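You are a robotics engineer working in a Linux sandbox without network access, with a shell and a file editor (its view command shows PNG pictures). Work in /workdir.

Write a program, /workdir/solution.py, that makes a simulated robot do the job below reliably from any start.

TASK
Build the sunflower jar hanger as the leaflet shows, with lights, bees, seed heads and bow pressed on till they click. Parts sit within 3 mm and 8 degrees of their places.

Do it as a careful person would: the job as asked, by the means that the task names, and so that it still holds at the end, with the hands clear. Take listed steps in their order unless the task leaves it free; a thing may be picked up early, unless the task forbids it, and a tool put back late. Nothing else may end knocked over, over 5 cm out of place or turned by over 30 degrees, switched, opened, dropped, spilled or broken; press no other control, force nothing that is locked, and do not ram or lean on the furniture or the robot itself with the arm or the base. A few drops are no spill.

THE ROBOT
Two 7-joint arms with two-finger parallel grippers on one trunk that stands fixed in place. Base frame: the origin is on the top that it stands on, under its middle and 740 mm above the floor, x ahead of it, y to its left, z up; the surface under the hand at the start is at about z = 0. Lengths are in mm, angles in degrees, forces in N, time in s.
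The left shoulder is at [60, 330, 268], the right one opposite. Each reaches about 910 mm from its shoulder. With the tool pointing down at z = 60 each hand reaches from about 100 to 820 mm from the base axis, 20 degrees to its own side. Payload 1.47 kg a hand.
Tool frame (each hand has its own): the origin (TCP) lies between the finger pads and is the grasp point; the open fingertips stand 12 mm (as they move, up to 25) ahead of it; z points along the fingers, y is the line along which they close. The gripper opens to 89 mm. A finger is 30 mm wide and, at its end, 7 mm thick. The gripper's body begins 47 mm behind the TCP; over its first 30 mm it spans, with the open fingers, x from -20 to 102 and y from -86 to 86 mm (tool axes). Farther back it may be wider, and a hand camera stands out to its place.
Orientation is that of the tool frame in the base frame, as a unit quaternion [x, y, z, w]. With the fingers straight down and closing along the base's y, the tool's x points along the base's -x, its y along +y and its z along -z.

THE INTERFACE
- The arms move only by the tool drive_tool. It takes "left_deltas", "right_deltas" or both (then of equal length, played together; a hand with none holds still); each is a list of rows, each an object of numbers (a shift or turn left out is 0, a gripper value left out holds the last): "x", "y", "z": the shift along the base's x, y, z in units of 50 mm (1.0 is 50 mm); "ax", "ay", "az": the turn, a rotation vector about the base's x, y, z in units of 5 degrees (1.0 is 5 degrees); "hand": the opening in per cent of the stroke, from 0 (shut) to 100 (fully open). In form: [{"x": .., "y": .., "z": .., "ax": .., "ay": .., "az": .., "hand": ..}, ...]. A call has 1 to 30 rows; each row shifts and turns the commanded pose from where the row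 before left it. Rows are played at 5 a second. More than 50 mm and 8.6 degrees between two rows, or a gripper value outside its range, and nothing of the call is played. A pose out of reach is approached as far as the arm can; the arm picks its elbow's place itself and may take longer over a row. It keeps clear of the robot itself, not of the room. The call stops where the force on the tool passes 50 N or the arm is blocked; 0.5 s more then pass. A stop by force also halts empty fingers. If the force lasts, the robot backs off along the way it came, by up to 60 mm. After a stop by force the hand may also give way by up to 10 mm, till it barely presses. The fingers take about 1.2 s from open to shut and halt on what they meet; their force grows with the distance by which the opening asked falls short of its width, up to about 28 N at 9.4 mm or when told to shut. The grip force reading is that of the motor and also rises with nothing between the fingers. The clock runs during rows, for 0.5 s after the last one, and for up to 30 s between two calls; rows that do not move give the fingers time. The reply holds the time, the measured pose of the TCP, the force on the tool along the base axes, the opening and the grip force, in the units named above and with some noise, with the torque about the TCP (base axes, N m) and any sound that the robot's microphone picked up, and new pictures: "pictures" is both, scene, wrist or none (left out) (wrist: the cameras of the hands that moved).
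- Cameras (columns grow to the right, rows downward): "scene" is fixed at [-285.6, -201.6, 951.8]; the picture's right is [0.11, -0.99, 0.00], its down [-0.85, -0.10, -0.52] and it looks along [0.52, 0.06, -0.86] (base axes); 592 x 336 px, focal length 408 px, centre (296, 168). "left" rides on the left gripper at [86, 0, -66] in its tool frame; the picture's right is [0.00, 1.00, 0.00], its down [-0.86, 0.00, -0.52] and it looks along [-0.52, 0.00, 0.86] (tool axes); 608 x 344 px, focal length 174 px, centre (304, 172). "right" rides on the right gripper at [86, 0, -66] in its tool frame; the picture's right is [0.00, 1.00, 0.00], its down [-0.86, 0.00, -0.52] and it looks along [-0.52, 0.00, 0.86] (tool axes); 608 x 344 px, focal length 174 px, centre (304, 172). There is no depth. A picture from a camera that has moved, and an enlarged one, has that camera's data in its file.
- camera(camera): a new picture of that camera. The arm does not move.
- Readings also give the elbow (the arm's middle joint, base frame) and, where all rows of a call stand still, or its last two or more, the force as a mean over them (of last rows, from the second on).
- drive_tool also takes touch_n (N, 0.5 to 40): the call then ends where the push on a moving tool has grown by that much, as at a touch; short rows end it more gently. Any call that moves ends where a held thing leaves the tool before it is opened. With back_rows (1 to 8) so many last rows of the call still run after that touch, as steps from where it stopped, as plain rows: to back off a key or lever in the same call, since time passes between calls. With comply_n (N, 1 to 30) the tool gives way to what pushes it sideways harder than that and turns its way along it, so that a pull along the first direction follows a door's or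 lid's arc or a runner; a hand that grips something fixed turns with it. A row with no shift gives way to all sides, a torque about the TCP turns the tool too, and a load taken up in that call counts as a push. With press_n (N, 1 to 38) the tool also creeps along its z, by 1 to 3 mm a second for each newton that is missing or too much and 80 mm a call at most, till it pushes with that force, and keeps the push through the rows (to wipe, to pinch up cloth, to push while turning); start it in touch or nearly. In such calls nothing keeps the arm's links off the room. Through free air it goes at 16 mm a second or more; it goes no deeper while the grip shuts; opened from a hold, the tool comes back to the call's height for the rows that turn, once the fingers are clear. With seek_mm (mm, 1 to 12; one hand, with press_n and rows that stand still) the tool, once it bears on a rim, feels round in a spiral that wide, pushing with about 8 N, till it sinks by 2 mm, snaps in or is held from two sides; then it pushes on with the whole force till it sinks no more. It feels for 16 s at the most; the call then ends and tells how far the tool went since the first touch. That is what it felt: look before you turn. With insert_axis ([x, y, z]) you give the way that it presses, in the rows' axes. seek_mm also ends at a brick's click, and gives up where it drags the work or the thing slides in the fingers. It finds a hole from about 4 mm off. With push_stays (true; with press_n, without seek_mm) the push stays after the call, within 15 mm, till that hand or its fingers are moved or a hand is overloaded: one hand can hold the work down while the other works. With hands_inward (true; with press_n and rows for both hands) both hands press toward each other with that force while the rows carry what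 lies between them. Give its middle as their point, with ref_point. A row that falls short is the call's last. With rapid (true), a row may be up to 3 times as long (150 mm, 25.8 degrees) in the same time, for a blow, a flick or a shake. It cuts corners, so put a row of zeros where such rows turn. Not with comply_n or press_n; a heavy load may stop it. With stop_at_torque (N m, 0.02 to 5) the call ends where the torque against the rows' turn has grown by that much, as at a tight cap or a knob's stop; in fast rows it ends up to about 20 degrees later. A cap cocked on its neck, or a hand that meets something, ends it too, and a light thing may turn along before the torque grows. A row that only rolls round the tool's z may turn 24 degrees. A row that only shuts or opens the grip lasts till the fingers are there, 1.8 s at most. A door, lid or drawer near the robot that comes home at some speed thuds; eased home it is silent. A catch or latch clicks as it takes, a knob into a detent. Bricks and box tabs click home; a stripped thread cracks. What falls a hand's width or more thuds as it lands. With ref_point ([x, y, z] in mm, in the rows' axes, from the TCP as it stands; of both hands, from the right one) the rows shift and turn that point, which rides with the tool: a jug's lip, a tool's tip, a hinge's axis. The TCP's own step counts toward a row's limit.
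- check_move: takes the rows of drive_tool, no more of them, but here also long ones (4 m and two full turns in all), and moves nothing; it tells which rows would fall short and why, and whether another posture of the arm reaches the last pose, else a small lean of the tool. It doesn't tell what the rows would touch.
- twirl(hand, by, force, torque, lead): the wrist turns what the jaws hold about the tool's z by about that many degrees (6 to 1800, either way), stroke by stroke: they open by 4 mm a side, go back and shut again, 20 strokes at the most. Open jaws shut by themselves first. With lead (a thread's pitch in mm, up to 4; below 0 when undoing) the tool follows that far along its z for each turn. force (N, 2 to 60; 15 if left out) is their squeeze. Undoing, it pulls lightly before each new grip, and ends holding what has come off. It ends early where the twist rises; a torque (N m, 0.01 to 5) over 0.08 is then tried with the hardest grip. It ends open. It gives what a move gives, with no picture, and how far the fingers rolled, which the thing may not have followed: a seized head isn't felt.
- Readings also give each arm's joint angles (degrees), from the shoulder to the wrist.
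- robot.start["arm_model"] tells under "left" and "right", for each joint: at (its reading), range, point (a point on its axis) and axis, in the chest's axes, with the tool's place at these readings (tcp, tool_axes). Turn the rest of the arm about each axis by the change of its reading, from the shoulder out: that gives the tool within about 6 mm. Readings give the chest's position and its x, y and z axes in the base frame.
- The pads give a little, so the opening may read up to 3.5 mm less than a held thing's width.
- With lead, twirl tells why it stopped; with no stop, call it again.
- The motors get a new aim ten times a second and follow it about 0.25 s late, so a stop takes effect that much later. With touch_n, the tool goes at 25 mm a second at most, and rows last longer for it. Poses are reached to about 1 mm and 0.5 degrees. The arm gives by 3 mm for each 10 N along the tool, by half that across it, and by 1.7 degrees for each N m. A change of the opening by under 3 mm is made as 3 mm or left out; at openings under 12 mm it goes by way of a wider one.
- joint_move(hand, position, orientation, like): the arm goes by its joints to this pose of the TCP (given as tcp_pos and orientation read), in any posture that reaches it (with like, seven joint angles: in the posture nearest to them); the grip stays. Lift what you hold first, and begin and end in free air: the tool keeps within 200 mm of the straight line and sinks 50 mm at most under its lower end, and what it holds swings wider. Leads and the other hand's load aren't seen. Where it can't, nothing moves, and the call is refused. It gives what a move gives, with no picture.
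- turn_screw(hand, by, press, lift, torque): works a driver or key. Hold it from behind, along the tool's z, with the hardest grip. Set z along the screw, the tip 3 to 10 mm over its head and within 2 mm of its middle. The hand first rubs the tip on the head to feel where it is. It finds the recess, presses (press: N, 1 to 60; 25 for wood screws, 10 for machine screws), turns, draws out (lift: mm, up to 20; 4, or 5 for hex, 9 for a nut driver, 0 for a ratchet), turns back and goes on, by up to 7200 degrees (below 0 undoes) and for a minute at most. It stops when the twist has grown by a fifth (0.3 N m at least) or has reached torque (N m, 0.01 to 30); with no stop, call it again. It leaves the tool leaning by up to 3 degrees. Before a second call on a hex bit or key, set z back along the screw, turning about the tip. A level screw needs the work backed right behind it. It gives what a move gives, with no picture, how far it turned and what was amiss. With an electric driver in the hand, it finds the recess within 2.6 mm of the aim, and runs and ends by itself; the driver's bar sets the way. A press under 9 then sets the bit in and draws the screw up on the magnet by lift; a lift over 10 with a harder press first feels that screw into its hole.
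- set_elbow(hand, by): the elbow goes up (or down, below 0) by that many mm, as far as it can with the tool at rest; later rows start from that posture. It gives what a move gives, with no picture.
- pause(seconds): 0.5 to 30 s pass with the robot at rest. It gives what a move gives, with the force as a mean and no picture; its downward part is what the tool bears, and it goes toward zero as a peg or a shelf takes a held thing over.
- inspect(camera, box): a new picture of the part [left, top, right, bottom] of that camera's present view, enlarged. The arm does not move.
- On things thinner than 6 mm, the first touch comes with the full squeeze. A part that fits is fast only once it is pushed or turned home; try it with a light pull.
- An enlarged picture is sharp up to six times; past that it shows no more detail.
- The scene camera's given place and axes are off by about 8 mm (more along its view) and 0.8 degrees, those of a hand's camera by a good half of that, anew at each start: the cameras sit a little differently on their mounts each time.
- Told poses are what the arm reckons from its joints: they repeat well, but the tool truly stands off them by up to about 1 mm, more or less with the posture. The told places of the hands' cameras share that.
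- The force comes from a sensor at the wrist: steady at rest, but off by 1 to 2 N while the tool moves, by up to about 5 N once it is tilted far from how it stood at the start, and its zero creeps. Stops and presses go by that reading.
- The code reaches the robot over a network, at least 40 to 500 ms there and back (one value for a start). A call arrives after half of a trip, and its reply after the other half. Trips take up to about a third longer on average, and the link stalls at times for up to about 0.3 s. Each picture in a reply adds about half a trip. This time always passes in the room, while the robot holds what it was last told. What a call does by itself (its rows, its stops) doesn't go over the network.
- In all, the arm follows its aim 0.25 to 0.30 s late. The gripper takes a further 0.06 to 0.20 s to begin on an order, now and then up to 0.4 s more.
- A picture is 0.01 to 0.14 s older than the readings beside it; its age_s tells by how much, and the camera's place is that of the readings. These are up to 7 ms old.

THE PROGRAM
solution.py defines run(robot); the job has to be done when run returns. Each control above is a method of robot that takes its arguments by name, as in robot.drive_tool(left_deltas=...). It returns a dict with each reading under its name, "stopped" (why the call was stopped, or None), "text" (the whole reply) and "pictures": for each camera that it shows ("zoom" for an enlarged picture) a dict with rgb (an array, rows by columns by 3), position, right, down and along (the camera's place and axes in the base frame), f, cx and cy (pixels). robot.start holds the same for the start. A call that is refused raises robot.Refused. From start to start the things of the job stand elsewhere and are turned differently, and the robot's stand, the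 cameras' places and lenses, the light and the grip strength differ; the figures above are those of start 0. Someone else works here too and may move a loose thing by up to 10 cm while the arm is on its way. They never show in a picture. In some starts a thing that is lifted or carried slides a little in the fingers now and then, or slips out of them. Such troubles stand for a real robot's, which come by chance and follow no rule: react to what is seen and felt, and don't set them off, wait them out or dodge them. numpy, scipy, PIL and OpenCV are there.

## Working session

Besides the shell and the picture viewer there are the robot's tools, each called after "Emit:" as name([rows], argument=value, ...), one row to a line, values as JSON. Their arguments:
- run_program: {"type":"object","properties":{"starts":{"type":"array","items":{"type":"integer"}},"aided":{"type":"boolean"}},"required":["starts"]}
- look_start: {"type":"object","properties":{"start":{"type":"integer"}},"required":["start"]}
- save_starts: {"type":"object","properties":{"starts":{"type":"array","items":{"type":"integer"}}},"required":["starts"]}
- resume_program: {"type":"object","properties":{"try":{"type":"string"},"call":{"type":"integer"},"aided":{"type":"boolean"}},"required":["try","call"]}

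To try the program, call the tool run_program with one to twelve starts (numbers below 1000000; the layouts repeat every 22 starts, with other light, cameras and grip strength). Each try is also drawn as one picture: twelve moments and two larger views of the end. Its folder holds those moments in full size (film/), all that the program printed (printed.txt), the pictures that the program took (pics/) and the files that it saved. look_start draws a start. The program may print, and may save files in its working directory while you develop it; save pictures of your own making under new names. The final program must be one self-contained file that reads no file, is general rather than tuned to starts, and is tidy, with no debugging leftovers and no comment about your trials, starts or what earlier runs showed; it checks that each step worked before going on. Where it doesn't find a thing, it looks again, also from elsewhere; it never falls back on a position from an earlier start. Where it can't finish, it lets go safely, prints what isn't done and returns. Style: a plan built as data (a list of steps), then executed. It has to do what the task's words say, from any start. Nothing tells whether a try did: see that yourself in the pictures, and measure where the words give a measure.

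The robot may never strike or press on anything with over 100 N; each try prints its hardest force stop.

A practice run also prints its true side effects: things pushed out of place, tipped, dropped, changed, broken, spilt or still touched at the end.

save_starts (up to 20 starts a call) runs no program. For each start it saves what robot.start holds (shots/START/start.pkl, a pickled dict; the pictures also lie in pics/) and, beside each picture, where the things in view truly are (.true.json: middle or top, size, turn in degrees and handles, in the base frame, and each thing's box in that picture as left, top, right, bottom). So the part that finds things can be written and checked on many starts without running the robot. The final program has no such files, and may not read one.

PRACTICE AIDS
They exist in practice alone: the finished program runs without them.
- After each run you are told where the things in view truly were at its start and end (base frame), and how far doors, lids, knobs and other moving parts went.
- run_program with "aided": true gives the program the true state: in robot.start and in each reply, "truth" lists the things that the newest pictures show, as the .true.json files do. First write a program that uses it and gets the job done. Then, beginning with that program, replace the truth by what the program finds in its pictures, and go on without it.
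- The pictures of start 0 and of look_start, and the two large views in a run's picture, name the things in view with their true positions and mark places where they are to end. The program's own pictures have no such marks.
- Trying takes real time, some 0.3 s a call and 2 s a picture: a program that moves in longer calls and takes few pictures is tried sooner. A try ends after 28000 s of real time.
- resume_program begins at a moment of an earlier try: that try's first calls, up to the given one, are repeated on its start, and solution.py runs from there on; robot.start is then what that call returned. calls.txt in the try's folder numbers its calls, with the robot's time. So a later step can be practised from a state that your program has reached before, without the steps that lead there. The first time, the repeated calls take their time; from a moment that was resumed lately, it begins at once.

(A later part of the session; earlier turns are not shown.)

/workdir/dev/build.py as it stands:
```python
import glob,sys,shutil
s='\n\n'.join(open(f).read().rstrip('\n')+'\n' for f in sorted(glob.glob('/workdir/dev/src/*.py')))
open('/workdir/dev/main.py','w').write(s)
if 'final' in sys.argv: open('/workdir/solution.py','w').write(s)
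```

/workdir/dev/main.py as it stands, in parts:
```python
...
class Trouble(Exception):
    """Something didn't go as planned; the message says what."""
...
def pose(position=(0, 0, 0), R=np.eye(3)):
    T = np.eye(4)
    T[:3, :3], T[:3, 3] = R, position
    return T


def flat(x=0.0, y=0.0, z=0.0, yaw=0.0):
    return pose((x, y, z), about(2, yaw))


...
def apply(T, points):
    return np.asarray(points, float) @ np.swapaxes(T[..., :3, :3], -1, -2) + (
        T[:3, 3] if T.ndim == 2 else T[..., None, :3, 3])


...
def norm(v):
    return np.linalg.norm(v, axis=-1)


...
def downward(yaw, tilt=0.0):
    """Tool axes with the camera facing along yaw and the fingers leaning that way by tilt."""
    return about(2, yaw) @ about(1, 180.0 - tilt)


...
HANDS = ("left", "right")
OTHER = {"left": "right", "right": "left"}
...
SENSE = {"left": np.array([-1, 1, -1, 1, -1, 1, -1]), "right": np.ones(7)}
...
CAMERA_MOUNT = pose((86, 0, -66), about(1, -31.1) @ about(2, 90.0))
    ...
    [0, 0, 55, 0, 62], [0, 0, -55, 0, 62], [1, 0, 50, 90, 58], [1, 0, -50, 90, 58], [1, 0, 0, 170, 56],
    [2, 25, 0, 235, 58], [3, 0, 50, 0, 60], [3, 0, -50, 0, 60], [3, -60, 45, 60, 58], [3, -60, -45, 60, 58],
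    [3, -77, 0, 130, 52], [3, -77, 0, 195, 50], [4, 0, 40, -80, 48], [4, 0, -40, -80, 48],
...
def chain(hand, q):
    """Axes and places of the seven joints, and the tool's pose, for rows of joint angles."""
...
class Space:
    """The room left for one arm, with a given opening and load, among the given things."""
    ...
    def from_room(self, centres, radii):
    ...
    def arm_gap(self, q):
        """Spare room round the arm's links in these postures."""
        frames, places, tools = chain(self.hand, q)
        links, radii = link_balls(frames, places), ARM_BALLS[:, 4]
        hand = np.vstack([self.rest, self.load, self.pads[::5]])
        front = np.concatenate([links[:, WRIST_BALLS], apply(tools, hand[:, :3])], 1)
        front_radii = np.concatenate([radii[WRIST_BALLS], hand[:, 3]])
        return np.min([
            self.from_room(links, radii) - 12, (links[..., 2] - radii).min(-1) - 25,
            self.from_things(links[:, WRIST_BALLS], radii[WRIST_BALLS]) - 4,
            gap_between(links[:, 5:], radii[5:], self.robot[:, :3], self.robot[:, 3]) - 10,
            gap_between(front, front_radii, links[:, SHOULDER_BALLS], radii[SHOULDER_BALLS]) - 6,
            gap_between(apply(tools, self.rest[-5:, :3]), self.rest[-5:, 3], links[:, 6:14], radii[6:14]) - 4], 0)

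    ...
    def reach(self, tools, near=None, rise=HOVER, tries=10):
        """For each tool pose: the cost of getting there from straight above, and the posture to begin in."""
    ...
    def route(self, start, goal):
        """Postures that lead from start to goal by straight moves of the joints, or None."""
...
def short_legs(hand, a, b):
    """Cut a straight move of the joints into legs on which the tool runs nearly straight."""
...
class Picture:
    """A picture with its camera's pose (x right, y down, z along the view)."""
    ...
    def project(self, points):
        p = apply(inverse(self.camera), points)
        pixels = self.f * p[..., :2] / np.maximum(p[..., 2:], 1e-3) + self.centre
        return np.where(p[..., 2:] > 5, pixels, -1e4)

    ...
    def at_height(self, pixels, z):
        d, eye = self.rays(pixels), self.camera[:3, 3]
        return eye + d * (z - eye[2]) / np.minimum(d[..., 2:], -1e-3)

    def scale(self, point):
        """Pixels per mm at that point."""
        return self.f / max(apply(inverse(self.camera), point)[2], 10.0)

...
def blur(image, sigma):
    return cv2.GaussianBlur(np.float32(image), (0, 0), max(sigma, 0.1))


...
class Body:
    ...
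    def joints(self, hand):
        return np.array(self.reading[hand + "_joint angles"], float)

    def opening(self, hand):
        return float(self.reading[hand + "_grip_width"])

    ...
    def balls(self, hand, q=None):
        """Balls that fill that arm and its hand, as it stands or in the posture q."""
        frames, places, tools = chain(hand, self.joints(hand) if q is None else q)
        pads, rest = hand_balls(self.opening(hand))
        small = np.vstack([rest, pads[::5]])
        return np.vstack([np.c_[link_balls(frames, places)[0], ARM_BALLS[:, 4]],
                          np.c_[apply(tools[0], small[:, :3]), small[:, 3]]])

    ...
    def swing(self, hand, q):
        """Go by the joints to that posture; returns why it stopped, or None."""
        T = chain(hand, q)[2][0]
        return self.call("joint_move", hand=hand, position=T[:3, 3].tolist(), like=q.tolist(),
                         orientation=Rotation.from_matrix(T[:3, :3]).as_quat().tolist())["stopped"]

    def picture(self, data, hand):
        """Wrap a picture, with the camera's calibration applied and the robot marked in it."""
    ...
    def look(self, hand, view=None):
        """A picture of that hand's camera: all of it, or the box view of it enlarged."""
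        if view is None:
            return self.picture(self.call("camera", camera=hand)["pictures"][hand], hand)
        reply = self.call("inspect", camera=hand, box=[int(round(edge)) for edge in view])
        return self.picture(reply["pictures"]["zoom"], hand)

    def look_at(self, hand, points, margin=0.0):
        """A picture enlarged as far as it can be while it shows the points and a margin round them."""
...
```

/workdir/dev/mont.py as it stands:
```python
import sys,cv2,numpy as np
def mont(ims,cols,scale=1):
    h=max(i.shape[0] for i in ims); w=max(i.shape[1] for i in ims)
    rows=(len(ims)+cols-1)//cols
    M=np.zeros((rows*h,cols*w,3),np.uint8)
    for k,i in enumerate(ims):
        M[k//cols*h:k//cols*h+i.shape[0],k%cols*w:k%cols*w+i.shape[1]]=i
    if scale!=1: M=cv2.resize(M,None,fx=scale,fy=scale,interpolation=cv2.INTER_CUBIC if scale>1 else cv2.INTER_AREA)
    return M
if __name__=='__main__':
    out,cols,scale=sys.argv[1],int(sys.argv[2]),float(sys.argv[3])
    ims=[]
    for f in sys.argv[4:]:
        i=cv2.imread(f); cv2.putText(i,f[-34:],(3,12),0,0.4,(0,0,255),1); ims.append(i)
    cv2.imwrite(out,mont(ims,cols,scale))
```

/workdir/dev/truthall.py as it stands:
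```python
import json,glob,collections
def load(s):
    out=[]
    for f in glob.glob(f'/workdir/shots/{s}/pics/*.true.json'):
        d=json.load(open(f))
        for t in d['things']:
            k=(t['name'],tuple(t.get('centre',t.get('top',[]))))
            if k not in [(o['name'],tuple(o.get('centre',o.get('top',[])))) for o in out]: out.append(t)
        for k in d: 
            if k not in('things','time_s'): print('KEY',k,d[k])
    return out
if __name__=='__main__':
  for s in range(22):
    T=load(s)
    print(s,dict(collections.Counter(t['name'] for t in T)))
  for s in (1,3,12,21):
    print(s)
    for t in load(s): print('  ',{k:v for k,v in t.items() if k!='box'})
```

View /workdir/v/a.png

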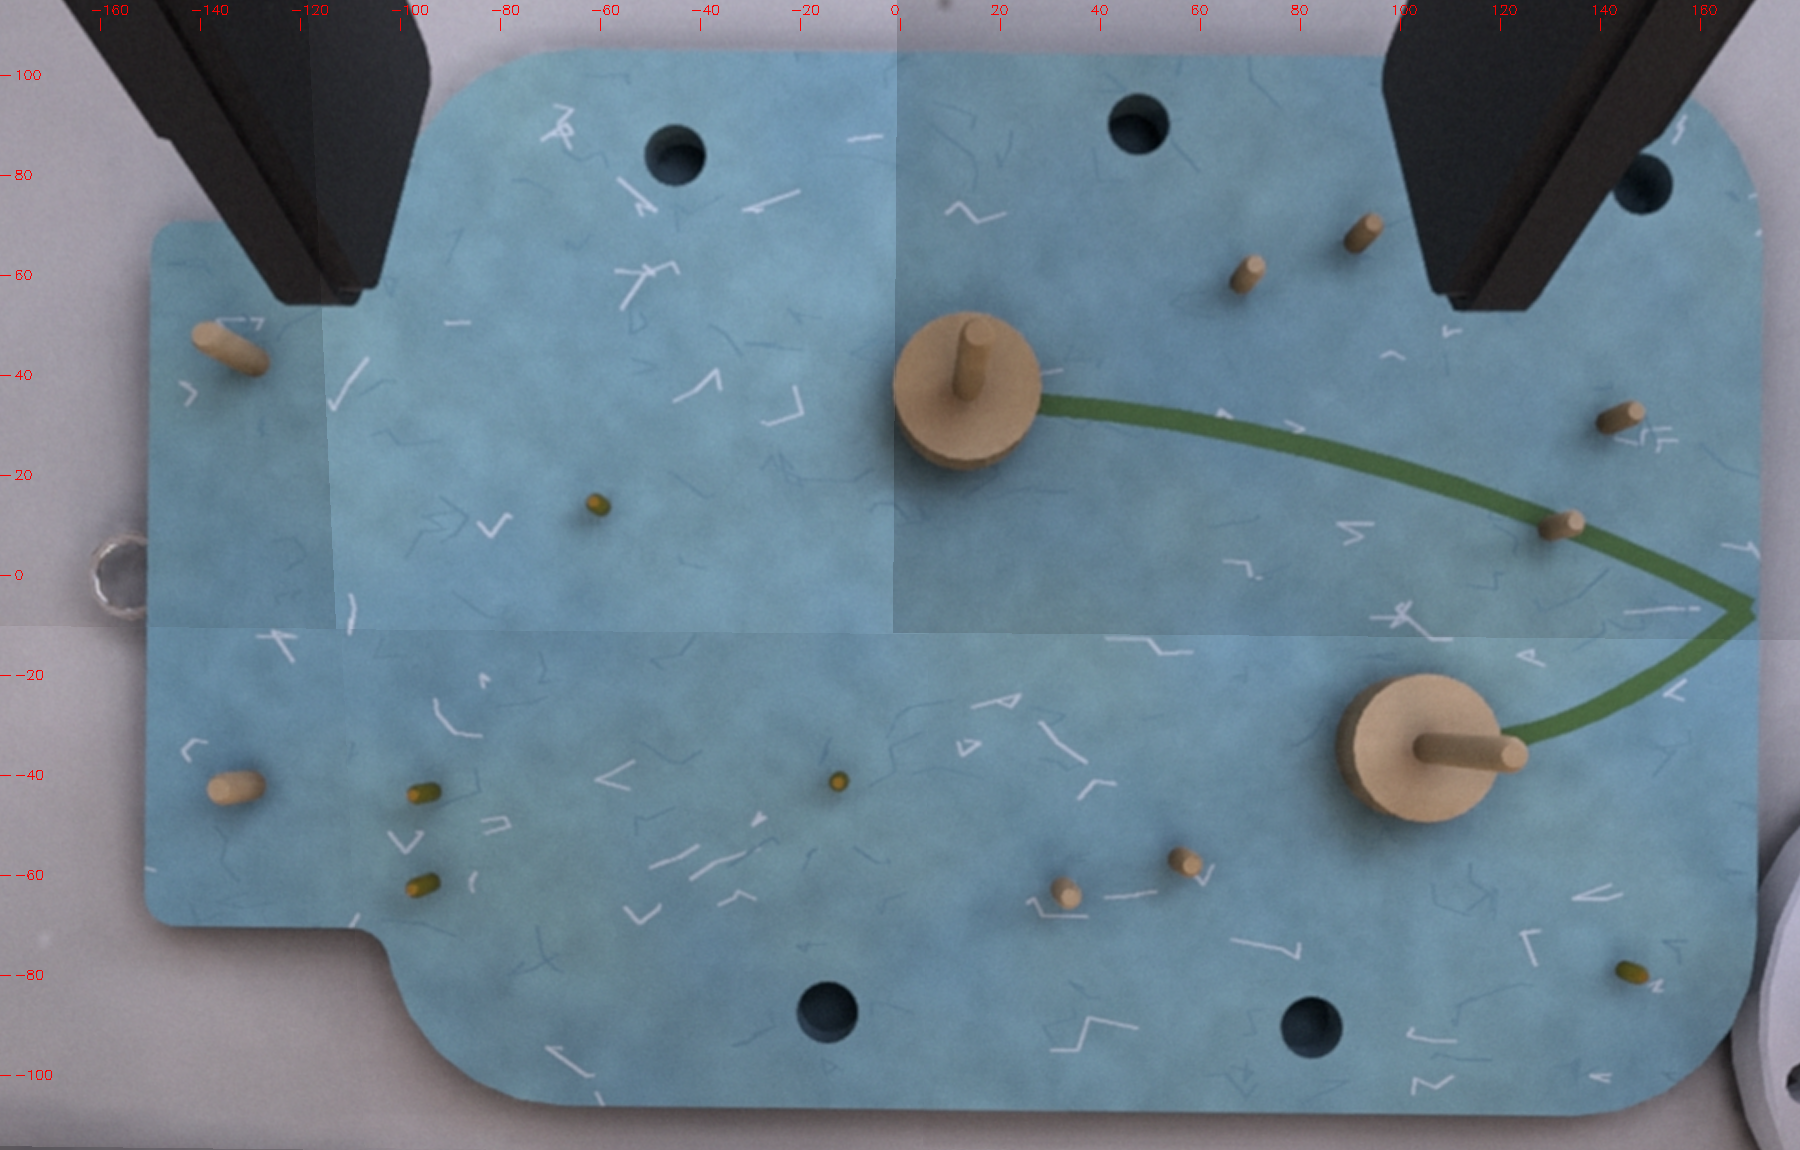

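```bash
cd /workdir; python3 - <<'E'
import sys; sys.path.insert(0,'dev')
from truthall import load
for s in (1,5,8):
    print(s)
    for t in load(s): print('  ',{k:v for k,v in t.items() if k!='box'})
E
python3 dev/mont.py v/a.png 3 1 shots/{1,5,8,9,10,11}/pics/000_scene.png
```

```text
1
   {'name': 'jar shaped board', 'centre': [287.0, -195.0, 27.0], 'size': [338.0, 210.0, 53.0], 'yaw': -94.0, 'tilt': 0, 'foot_top_z': [0.0, 53.0]}
   {'name': 'wooden leaf', 'centre': [579.0, -492.0, 5.0], 'size': [60.0, 26.0, 9.0], 'yaw': 87.0, 'tilt': 0, 'foot_top_z': [0.0, 9.0]}
   {'name': 'wooden leaf', 'centre': [360.0, -567.0, 5.0], 'size': [60.0, 26.0, 9.0], 'yaw': 175.0, 'tilt': 0, 'foot_top_z': [0.0, 9.0]}
   {'name': 'wooden leaf', 'centre': [607.0, -681.0, 5.0], 'size': [60.0, 26.0, 9.0], 'yaw': -30.0, 'tilt': 0, 'foot_top_z': [0.0, 9.0]}
   {'name': 'large orange petal ring', 'centre': [190.0, -546.0, 6.0], 'size': [96.0, 94.0, 12.0], 'yaw': -101.0, 'tilt': 0, 'foot_top_z': [0.0, 12.0]}
   {'name': 'large yellow petal ring', 'centre': [470.0, -547.0, 6.0], 'size': [80.0, 78.0, 12.0], 'yaw': -93.0, 'tilt': 0, 'foot_top_z': [0.0, 12.0]}
   {'name': 'small orange petal ring', 'centre': [327.0, -694.0, 6.0], 'size': [72.0, 70.0, 12.0], 'yaw': 91.0, 'tilt': 0, 'foot_top_z': [0.0, 12.0]}
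   {'name': 'small yellow petal ring', 'centre': [679.0, -507.0, 6.0], 'size': [58.0, 57.0, 12.0], 'yaw': 163.0, 'tilt': 0, 'foot_top_z': [0.0, 12.0]}
   {'name': 'raffia band', 'centre': [266.0, 64.0, 6.0], 'size': [32.0, 150.0, 11.0], 'yaw': -93.0, 'tilt': 0, 'foot_top_z': [0.0, 11.0]}
   {'name': 'welcome plate', 'centre': [457.0, 156.0, 5.0], 'size': [61.0, 54.0, 9.0], 'yaw': -179.0, 'tilt': 0, 'foot_top_z': [0.0, 9.0]}
   {'name': 'peg light', 'centre': [453.0, 276.0, 6.0], 'size': [13.0, 13.0, 34.0], 'yaw': 34.0, 'tilt': 89, 'foot_top_z': [-2.0, 14.0]}
   {'name': 'peg light', 'centre': [209.0, 100.0, 6.0], 'size': [13.0, 13.0, 34.0], 'yaw': 100.0, 'tilt': 89, 'foot_top_z': [-2.0, 14.0]}
   {'name': 'peg light', 'centre': [524.0, 230.0, 6.0], 'size': [13.0, 13.0, 34.0], 'yaw': 59.0, 'tilt': 89, 'foot_top_z': [-2.0, 14.0]}
   {'name': 'peg light', 'centre': [573.0, 127.0, 6.0], 'size': [13.0, 13.0, 34.0], 'yaw': 148.0, 'tilt': 89, 'foot_top_z': [-2.0, 14.0]}
   {'name': 'peg light', 'centre': [317.0, 209.0, 6.0], 'size': [13.0, 13.0, 34.0], 'yaw': 116.0, 'tilt': 89, 'foot_top_z': [-2.0, 14.0]}
   {'name': 'resin bee', 'centre': [578.0, 215.0, 7.0], 'size': [32.0, 19.0, 15.0], 'yaw': -160.0, 'tilt': 0, 'foot_top_z': [0.0, 15.0]}
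5
   {'name': 'jar shaped board', 'centre': [362.0, -189.0, 27.0], 'size': [338.0, 210.0, 53.0], 'yaw': -90.0, 'tilt': 0, 'foot_top_z': [0.0, 53.0]}
   {'name': 'wooden leaf', 'centre': [140.0, -206.0, 5.0], 'size': [60.0, 26.0, 9.0], 'yaw': 6.0, 'tilt': 0, 'foot_top_z': [0.0, 9.0]}
   {'name': 'large orange petal ring', 'centre': [257.0, -552.0, 6.0], 'size': [96.0, 94.0, 12.0], 'yaw': -7.0, 'tilt': 0, 'foot_top_z': [0.0, 12.0]}
   {'name': 'large yellow petal ring', 'centre': [631.0, -593.0, 6.0], 'size': [80.0, 78.0, 12.0], 'yaw': 133.0, 'tilt': 0, 'foot_top_z': [0.0, 12.0]}
   {'name': 'small orange petal ring', 'centre': [353.0, -715.0, 6.0], 'size': [72.0, 70.0, 12.0], 'yaw': -84.0, 'tilt': 0, 'foot_top_z': [0.0, 12.0]}
   {'name': 'small yellow petal ring', 'centre': [431.0, -440.0, 6.0], 'size': [58.0, 57.0, 12.0], 'yaw': -30.0, 'tilt': 0, 'foot_top_z': [0.0, 12.0]}
   {'name': 'raffia band', 'centre': [437.0, 28.0, 6.0], 'size': [32.0, 150.0, 11.0], 'yaw': -94.0, 'tilt': 0, 'foot_top_z': [0.0, 11.0]}
   {'name': 'welcome plate', 'centre': [280.0, 340.0, 5.0], 'size': [61.0, 54.0, 9.0], 'yaw': 134.0, 'tilt': 0, 'foot_top_z': [0.0, 9.0]}
   {'name': 'peg light', 'centre': [451.0, 262.0, 6.0], 'size': [13.0, 13.0, 34.0], 'yaw': -21.0, 'tilt': 89, 'foot_top_z': [-2.0, 14.0]}
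   {'name': 'peg light', 'centre': [197.0, 237.0, 6.0], 'size': [13.0, 13.0, 34.0], 'yaw': 65.0, 'tilt': 89, 'foot_top_z': [-2.0, 14.0]}
   {'name': 'peg light', 'centre': [128.0, 30.0, 6.0], 'size': [13.0, 13.0, 34.0], 'yaw': -147.0, 'tilt': 89, 'foot_top_z': [-2.0, 14.0]}
   {'name': 'peg light', 'centre': [621.0, 69.0, 6.0], 'size': [13.0, 13.0, 34.0], 'yaw': 6.0, 'tilt': 89, 'foot_top_z': [-2.0, 14.0]}
   {'name': 'peg light', 'centre': [506.0, 166.0, 6.0], 'size': [13.0, 13.0, 34.0], 'yaw': 120.0, 'tilt': 89, 'foot_top_z': [-2.0, 14.0]}
   {'name': 'resin bee', 'centre': [433.0, 131.0, 7.0], 'size': [32.0, 19.0, 15.0], 'yaw': 76.0, 'tilt': 0, 'foot_top_z': [0.0, 15.0]}
   {'name': 'resin bee', 'centre': [405.0, 358.0, 7.0], 'size': [32.0, 19.0, 15.0], 'yaw': 0.0, 'tilt': 0, 'foot_top_z': [0.0, 15.0]}
   {'name': 'resin bee', 'centre': [324.0, 55.0, 7.0], 'size': [32.0, 19.0, 15.0], 'yaw': 18.0, 'tilt': 0, 'foot_top_z': [0.0, 15.0]}
8
   {'name': 'jar shaped board', 'centre': [322.0, -145.0, 27.0], 'size': [338.0, 210.0, 53.0], 'yaw': -177.0, 'tilt': 0, 'foot_top_z': [0.0, 53.0]}
   {'name': 'wooden leaf', 'centre': [279.0, -312.0, 5.0], 'size': [60.0, 26.0, 9.0], 'yaw': 21.0, 'tilt': 0, 'foot_top_z': [0.0, 9.0]}
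   {'name': 'wooden leaf', 'centre': [445.0, -340.0, 5.0], 'size': [60.0, 26.0, 9.0], 'yaw': -173.0, 'tilt': 0, 'foot_top_z': [0.0, 9.0]}
   {'name': 'large orange petal ring', 'centre': [343.0, -429.0, 6.0], 'size': [96.0, 94.0, 12.0], 'yaw': -86.0, 'tilt': 0, 'foot_top_z': [0.0, 12.0]}
   {'name': 'large yellow petal ring', 'centre': [347.0, -702.0, 6.0], 'size': [80.0, 78.0, 12.0], 'yaw': -177.0, 'tilt': 0, 'foot_top_z': [0.0, 12.0]}
   {'name': 'small orange petal ring', 'centre': [482.0, -657.0, 6.0], 'size': [72.0, 70.0, 12.0], 'yaw': 69.0, 'tilt': 0, 'foot_top_z': [0.0, 12.0]}
   {'name': 'small yellow petal ring', 'centre': [482.0, -503.0, 6.0], 'size': [58.0, 57.0, 12.0], 'yaw': 61.0, 'tilt': 0, 'foot_top_z': [0.0, 12.0]}
   {'name': 'raffia band', 'centre': [376.0, 29.0, 6.0], 'size': [32.0, 150.0, 11.0], 'yaw': -85.0, 'tilt': 0, 'foot_top_z': [0.0, 11.0]}
   {'name': 'welcome plate', 'centre': [299.0, 117.0, 5.0], 'size': [61.0, 54.0, 9.0], 'yaw': 9.0, 'tilt': 0, 'foot_top_z': [0.0, 9.0]}
   {'name': 'peg light', 'centre': [461.0, 195.0, 6.0], 'size': [13.0, 13.0, 34.0], 'yaw': 151.0, 'tilt': 89, 'foot_top_z': [-2.0, 14.0]}
   {'name': 'peg light', 'centre': [636.0, 60.0, 6.0], 'size': [13.0, 13.0, 34.0], 'yaw': 8.0, 'tilt': 89, 'foot_top_z': [-2.0, 14.0]}
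   {'name': 'peg light', 'centre': [482.0, 120.0, 6.0], 'size': [13.0, 13.0, 34.0], 'yaw': 166.0, 'tilt': 89, 'foot_top_z': [-2.0, 14.0]}
   {'name': 'peg light', 'centre': [303.0, 174.0, 6.0], 'size': [13.0, 13.0, 34.0], 'yaw': 87.0, 'tilt': 89, 'foot_top_z': [-2.0, 14.0]}
   {'name': 'peg light', 'centre': [215.0, 110.0, 6.0], 'size': [13.0, 13.0, 34.0], 'yaw': -164.0, 'tilt': 89, 'foot_top_z': [-2.0, 14.0]}
   {'name': 'resin bee', 'centre': [587.0, 104.0, 7.0], 'size': [32.0, 19.0, 15.0], 'yaw': 62.0, 'tilt': 0, 'foot_top_z': [0.0, 15.0]}
   {'name': 'resin bee', 'centre': [593.0, 245.0, 7.0], 'size': [32.0, 19.0, 15.0], 'yaw': -125.0, 'tilt': 0, 'foot_top_z': [0.0, 15.0]}
```

View /workdir/v/a.png

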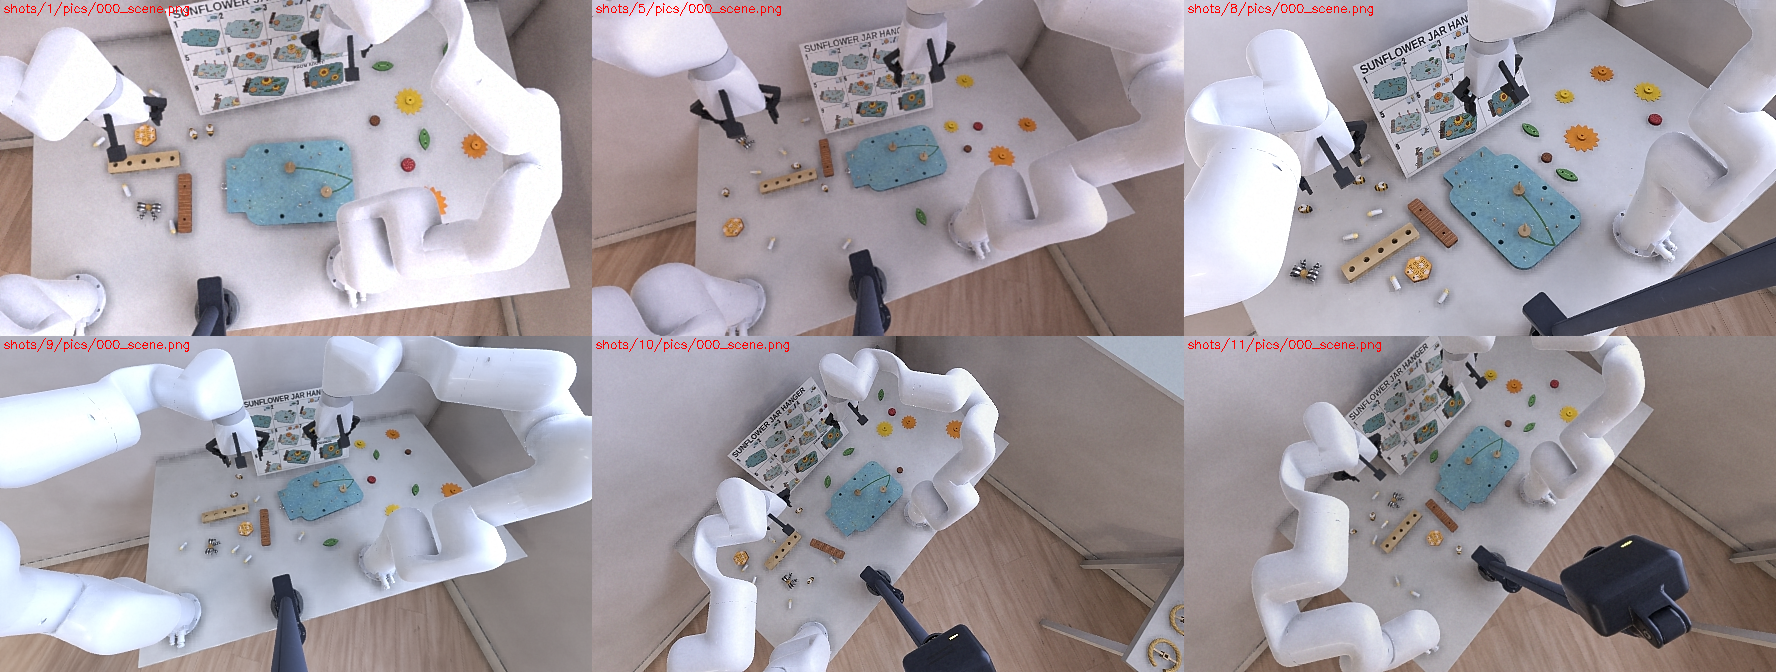

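```bash
cd /workdir; cat > dev/src/70_mover.py <<'E'
class Mover(Body):
    """Takes the hands from place to place without touching anything."""

    def __init__(self, robot):
        super().__init__(robot)
        self.leaflet = None
        self.load = {hand: None for hand in HANDS}
        self.parked = set()

    def obstacles(self, without):
        return np.zeros((0, 3))

    def space(self, hand, opening=None, without=None, load=None):
        other = OTHER[hand]
        return Space(hand, self.leaflet, self.balls(other), self.obstacles(without),
                     self.opening(hand) if opening is None else opening, self.load[hand] if load is None else load)

    def travel(self, hand, q):
        way = self.space(hand).route(self.joints(hand), q)
        if way is None:
            raise Trouble(f"there is no free way for the {hand} arm")
        self.parked.discard(hand)
        for a, b in zip(way, way[1:]):
            for leg in short_legs(hand, a, b):
                stopped = self.swing(hand, leg)
                if stopped:
                    raise Trouble(f"the {hand} arm was stopped on its way: {stopped}")

    def park(self, hand):
        """Fold the arm up over its own base, facing away from the other one."""
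        if hand in self.parked:
            return
        side = 1 if hand == "left" else -1
        q7 = self.joints(hand)[6]
        options = np.array([np.array([side * out, q2, 0, q4, 0, 180 - q2 - q4, 0]) * SENSE[hand] + [0, 0, 0, 0, 0, 0, q7]
                            for out in (70, 90, 110, 50, 130, 150, 30) for q2, q4 in ((-20, 115), (-5, 100), (-35, 125))])
        gap = self.space(hand).arm_gap(options)
        self.travel(hand, options[np.argmax(np.minimum(gap, 15))])
        self.parked.add(hand)

    def view(self, hand, point, distance, slopes=(0, 15, 30), yaws=range(0, 360, 30)):
        """Aim the hand's camera at the point, as steeply as can be; returns whether that was possible."""
        options = [(yaw, slope) for slope in slopes for yaw in yaws]
        tools = []
        for yaw, slope in options:
            R = downward(yaw, slope - 31.1)
            tools.append(pose(point - R @ (CAMERA_MOUNT[:3, 3] + distance * CAMERA_MOUNT[:3, 2]), R))
        costs, q = self.space(hand).reach(tools, self.joints(hand), rise=0)
        costs += np.abs(np.array(options)[:, 1]) / 30
        if np.isinf(costs.min()):
            return False
        self.travel(hand, q[np.argmin(costs)])
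        return True
E
python3 - <<'E'
import re
p='/workdir/dev/src/20_arm.py'; s=open(p).read()
s=s.replace("[2, 25, 0, 235, 58], [3, 0, 50, 0, 60], [3, 0, -50, 0, 60], [3, -60, 45, 60, 58], [3, -60, -45, 60, 58],","[2, 25, 0, 235, 60], [3, 0, 50, 0, 66], [3, 0, -50, 0, 66], [3, -60, 45, 60, 66], [3, -60, -45, 60, 66],")
open(p,'w').write(s)
p='/workdir/dev/src/30_space.py'; s=open(p).read()
s=s.replace("self.from_room(links, radii) - 12,","self.from_room(links, radii) - 20,")
open(p,'w').write(s)
E
python3 dev/build.py
cat > dev/exp.py <<'E'
import sys,pickle,time; sys.path.insert(0,'/workdir/dev')
from main import *
import truthall
np.set_printoptions(suppress=True,linewidth=200,precision=2)
class Dev(Mover):
    def __init__(s,robot,start,extra=()):
        super().__init__(robot); s.log=[]
        s.things=truthall.load(start)+list(extra)
        s.leaflet=flat(536,-198,0,0)
    def obstacles(s,without):
        out=[]
        for t in s.things:
            if t is without: continue
            a,b,c=t['size']; c=t['foot_top_z'][1] if 'foot_top_z' in t else c
            if t.get('tilt',0)>45: a=b=34
            g=np.array([[x,y,c] for x in np.linspace(-a/2,a/2,int(a/6)+2) for y in np.linspace(-b/2,b/2,int(b/6)+2)])
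            if 'board' in t['name']: g[:,2]=25
            out.append(apply(flat(*t['centre'][:2],0,t['yaw']),g))
        return np.vstack(out)
    def keep(s,p,tag):
        s.log.append(dict(tag=tag,rgb=p.rgb,camera=p.camera,f=p.f,centre=p.centre,hand=p.hand,tool=p.tool,opening=p.opening,hidden=p.hidden.astype(bool),read={k:v for k,v in s.reading.items() if k not in('pictures','text','arm_model')}))
        return p
    def save(s): pickle.dump(s.log,open('log.pkl','wb'))
    def find(s,name): return [t for t in s.things if name in t['name']]
def pic(d):
    p=Picture(d['rgb'],d['camera'].copy(),d['f'],d['centre'],d['hand'],d['tool'],d['opening']); p.hidden=d['hidden'].astype(np.uint8); p.tag=d['tag']; p.read=d['read']; return p
def pics(run): return [pic(d) for d in pickle.load(open(f'/workdir/runs/{run}/log.pkl','rb'))]
E
python3 - <<'E'
import sys; sys.path.insert(0,'/workdir/dev')
from exp import *
st=pickle.load(open('/workdir/shots/1/start.pkl','rb'))
class R: start=st
d=Dev(R,1); p=d.picture(st['pictures']['scene'],None)
print(p.at_height(np.array([[149,209],[408,164],[374,120],[194,132],[209,129],[143,161],[146,134],[424,139]]),8))
for h in HANDS:
    d.travel=lambda h,q: print(h,q,chain(h,q)[2][0,:3,3],d.space(h).route(d.joints(h),q))
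    d.park(h)
E
```

```text
[[ 245.18  156.52    8.  ]
 [ 280.3  -509.49    8.  ]
 [ 408.62 -442.06    8.  ]
 [ 433.5    29.95    8.  ]
 [ 436.91   -9.59    8.  ]
 [ 371.52  165.76    8.  ]
 [ 443.37  154.65    8.  ]
 [ 341.24 -562.79    8.  ]]
left [ -70.   -20.     0.   115.     0.    85.  -141.8] [187.6  680.57 361.64] [array([  43.3,  -15.3,   -5.8,  119.8,   -1.6,   75.4, -141.8]), array([ -70. ,  -20. ,    0. ,  115. ,    0. ,   85. , -141.8])]
right [ -70.   -20.     0.   115.     0.    85.  -147.8] [ 187.6  -680.57  361.64] [array([ -89. ,   44.3,  109.4,  115.4,  -41.5,   84.3, -147.8]), array([ -70. ,  -20. ,    0. ,  115. ,    0. ,   85. , -147.8])]
```

```bash
cd /workdir; cat > solution.py <<'E'
import sys; sys.path.insert(0,'/workdir/dev')
from exp import *
def thing(n,x,y,size,yaw=0): return dict(name=n,centre=[x,y,size[2]/2],size=size,yaw=yaw)
def run(robot):
    d=Dev(robot,1,[thing('bow',258,158,[60,60,15]),thing('red',297,-513,[36,36,12]),thing('brown',425,-445,[28,28,12]),thing('bee',447,31,[32,19,15]),thing('bee',450,-9,[32,19,15]),thing('rack',385,167,[30,180,22])])
    B=flat(287,-195,0,-94)
    def board(h,views):
        for yaw,slope,dist in views:
            t=d.reading['t']
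            if not d.view(h,apply(B,[10,0,12]),dist,[slope],[yaw]): print('no view',yaw,slope); continue
            print(h,'board',yaw,slope,d.joints(h),d.reading['t']-t)
            d.keep(d.look(h),'board')
            for x in (-95,10,115):
                for y in (-52,52):
                    d.keep(d.look_at(h,apply(B,[[x,y,12]]),58),'board')
    def close(h,t,views,r):
        c=np.array(t['centre'],float)
        for yaw,slope in views:
            if not d.view(h,c,165,[slope],yaw): print('no view',t['name'],yaw,slope); continue
            p=d.look_at(h,[c],r+22)
            if r<40:
                a=blur(p.rgb,2); m=(norm(a-np.median(a.reshape(-1,3),0))>45)&(p.hidden==0)
                v,u=np.nonzero(m); w=np.exp(-((np.c_[u,v]-p.project(c))**2).sum(1)/2/(r*p.scale(c))**2)
                if w.sum()>10: c=p.at_height(np.array([u@w,v@w])/w.sum(),c[2])
                p=d.look_at(h,[c],r)
            d.keep(p,t['name']); print(t['name'],c,d.reading['t'])
    try:
        d.park('right'); h='left'
        board(h,[(-90,0,260),(-20,25,230),(-130,25,230),(-60,35,230)])
        V=[(range(0,360,30),0),([-30,0,-60],50),([-120,-90,-150],50),([90,60,120],60)]
        for t in d.find('bee')[1:2]+d.find('light')[4:5]+d.find('bow')+d.find('plate'): close(h,t,V,22 if t['name'][-3:] in('bee','ght') else 36)
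        close(h,d.find('bow')[0],[([a],68) for a in (-90,-45,0,45,180)],36)
        close(h,d.find('bee')[0],V[:1]+[([a],68) for a in (-70,20,110)],20)
        close(h,d.find('rack')[0],V[:3],80)
        close(h,d.find('band')[0],V[:3],60)
        d.park('left'); h='right'
        board(h,[(90,0,260),(20,25,230),(130,25,230),(60,35,230)])
        V=[(range(0,360,30),0),([-30,0,30],55),([-90,-120,-60,90],65)]
        for t in d.find('leaf')[1:2]+d.find('red')+d.find('brown')+d.find('large yellow'): close(h,t,V,{'red':20,'brown':20,'wooden leaf':30}.get(t['name'],41))
        d.park(h)
    finally: d.save()
E
```

```text
(no output)
```

Emit:
run_program(starts=[1], aided=true)

```text
start 1: the program ran to its end; ended at 197 s after 188 calls; force stops 0; side effects: none; picture: runs/007_start1/film.png
truly, at the start (base frame, mm): jar shaped board middle [287.0, -195.0, 27.0], turned -94.0 degrees; wooden leaf middle [579.0, -492.0, 5.0], turned 87.0 degrees; wooden leaf middle [360.0, -567.0, 5.0], turned 175.0 degrees; wooden leaf middle [607.0, -681.0, 5.0], turned -30.0 degrees; large orange petal ring middle [190.0, -546.0, 6.0], turned -101.0 degrees; large yellow petal ring middle [470.0, -547.0, 6.0], turned -93.0 degrees; small orange petal ring middle [327.0, -694.0, 6.0], turned 91.0 degrees; small yellow petal ring middle [679.0, -507.0, 6.0], turned 163.0 degrees; raffia band middle [266.0, 64.0, 6.0], turned -93.0 degrees; welcome plate middle [457.0, 156.0, 5.0], turned -179.0 degrees; peg light middle [453.0, 276.0, 6.0], turned 34.0 degrees; peg light middle [209.0, 100.0, 6.0], turned 100.0 degrees; peg light middle [524.0, 230.0, 6.0], turned 59.0 degrees; peg light middle [573.0, 127.0, 6.0], turned 148.0 degrees; peg light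 middle [317.0, 209.0, 6.0], turned 116.0 degrees; resin bee middle [578.0, 215.0, 7.0], turned -160.0 degrees
truly, at the end (base frame, mm): jar shaped board middle [287.0, -195.0, 27.0], turned -94.0 degrees; wooden leaf middle [578.0, -553.0, 5.0], turned 73.0 degrees; wooden leaf middle [360.0, -567.0, 5.0], turned 175.0 degrees; wooden leaf middle [607.0, -681.0, 5.0], turned -30.0 degrees; large orange petal ring middle [190.0, -546.0, 6.0], turned -101.0 degrees; large yellow petal ring middle [470.0, -547.0, 6.0], turned -93.0 degrees; small orange petal ring middle [327.0, -694.0, 6.0], turned 91.0 degrees; small yellow petal ring middle [681.0, -518.0, 6.0], turned 169.0 degrees; raffia band middle [266.0, 64.0, 6.0], turned -93.0 degrees; welcome plate middle [457.0, 156.0, 5.0], turned -179.0 degrees; peg light middle [453.0, 276.0, 6.0], turned 34.0 degrees; peg light middle [209.0, 100.0, 6.0], turned 100.0 degrees; peg light middle [524.0, 230.0, 6.0], turned 59.0 degrees; peg light middle [573.0, 127.0, 6.0], turned 148.0 degrees; peg light middle [315.0, 118.0, 6.0], turned -140.0 degrees; resin bee middle [578.0, 215.0, 7.0], turned -160.0 degrees
no view -90 0
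left board -20 25 [  62.8   26.5    4.9   94.6    2.4   63.2 -133.8] 1.7999999999999998
left board -130 25 [ 77.1  26.4 -11.7  95.8  -0.3  60.8 116.7] 10.3
left board -60 35 [122.9  30.7 -62.3 111.1  33.4  54.  165.3] 4.399999999999999
bee [450.43  26.04   7.5 ] 24.9
bee [453.93  21.2    7.5 ] 27.7
bee [453.45  19.42   7.5 ] 30.0
bee [444.79  21.11   7.5 ] 34.8
peg light [351.83 205.36   6.  ] 39.4
peg light [373.05 195.94   6.  ] 42.4
peg light [370.85 197.02   6.  ] 45.1
peg light [371.25 203.93   6.  ] 48.0
bow [265.65 152.29   7.5 ] 52.8
bow [275.77 147.54   7.5 ] 58.7
bow [270.73 132.69   7.5 ] 63.6
bow [262.43 137.63   7.5 ] 66.1
welcome plate [448.14 155.39   5.  ] 70.7
welcome plate [436.86 162.38   5.  ] 73.7
welcome plate [433.07 156.54   5.  ] 76.3
welcome plate [422.21 170.62   5.  ] 79.3
bow [263.35 108.8    7.5 ] 86.0
no view bow [-45] 68
bow [267.82  98.     7.5 ] 92.6
bow [258.5   90.29   7.5 ] 94.9
bow [270.19  84.78   7.5 ] 97.8
resin bee [578.77 215.01   7.  ] 102.7
resin bee [585.28 192.36   7.  ] 107.0
resin bee [603.15 215.29   7.  ] 110.2
no view resin bee [110] 68
rack [385. 167.  11.] 116.2
rack [385. 167.  11.] 118.4
rack [385. 167.  11.] 120.4
raffia band [266.  64.   6.] 123.0
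raffia band [266.  64.   6.] 125.4
raffia band [266.  64.   6.] 128.6
right board 90 0 [ 33.3 -14.1  17.4 141.4 -15.9  76.8 146.4] 7.599999999999994
right board 20 25 [-24.1 -55.6  50.1 159.4  39.6  75.6 153.5] 4.5
right board 130 25 [ 24.3 -38.3   5.2 164.6  -3.3  52.4  80.2] 4.699999999999989
right board 60 35 [ 16.5 -53.    5.7 172.7   8.3  57.1 135.9] 4.300000000000011
wooden leaf [ 355.41 -561.28    5.  ] 160.5
wooden leaf [ 361.88 -561.06    5.  ] 163.8
wooden leaf [ 354.76 -551.75    5.  ] 166.2
red [ 293.03 -510.82    6.  ] 170.1
red [ 284.5  -512.49    6.  ] 173.2
red [ 288.53 -517.87    6.  ] 175.7
brown [ 421.18 -443.98    6.  ] 179.6
brown [ 417.05 -444.21    6.  ] 182.8
brown [ 417.59 -454.81    6.  ] 185.3
large yellow petal ring [ 470. -547.    6.] 189.1
large yellow petal ring [ 470. -547.    6.] 191.9
large yellow petal ring [ 470. -547.    6.] 194.1
```

```bash
cd /workdir; cat > dev/show.py <<'E'
import sys; sys.path.insert(0,'/workdir/dev')
from exp import *
from mont import mont
def show(ps,cols=3,out='/workdir/v/a.png',scale=1):
    ims=[]
    for k,p in ps:
        i=p.rgb[...,::-1].copy(); cv2.putText(i,f'{k} {p.tag} f{p.f:.0f}',(3,12),0,0.45,(0,0,255),1); ims.append(i)
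    cv2.imwrite(out,mont(ims,cols,scale))
if __name__=='__main__':
    P=pics(sys.argv[1]); show([(k,p) for k,p in enumerate(P) if any(t in p.tag for t in sys.argv[2].split(','))],int(sys.argv[3]) if len(sys.argv)>3 else 3,*sys.argv[4:5])
E
python3 dev/show.py 007_start1 bee,bow 3; python3 dev/show.py 007_start1 plate,rack,band,leaf,red,brown 3 v/b.png
```

```text
(no output)
```

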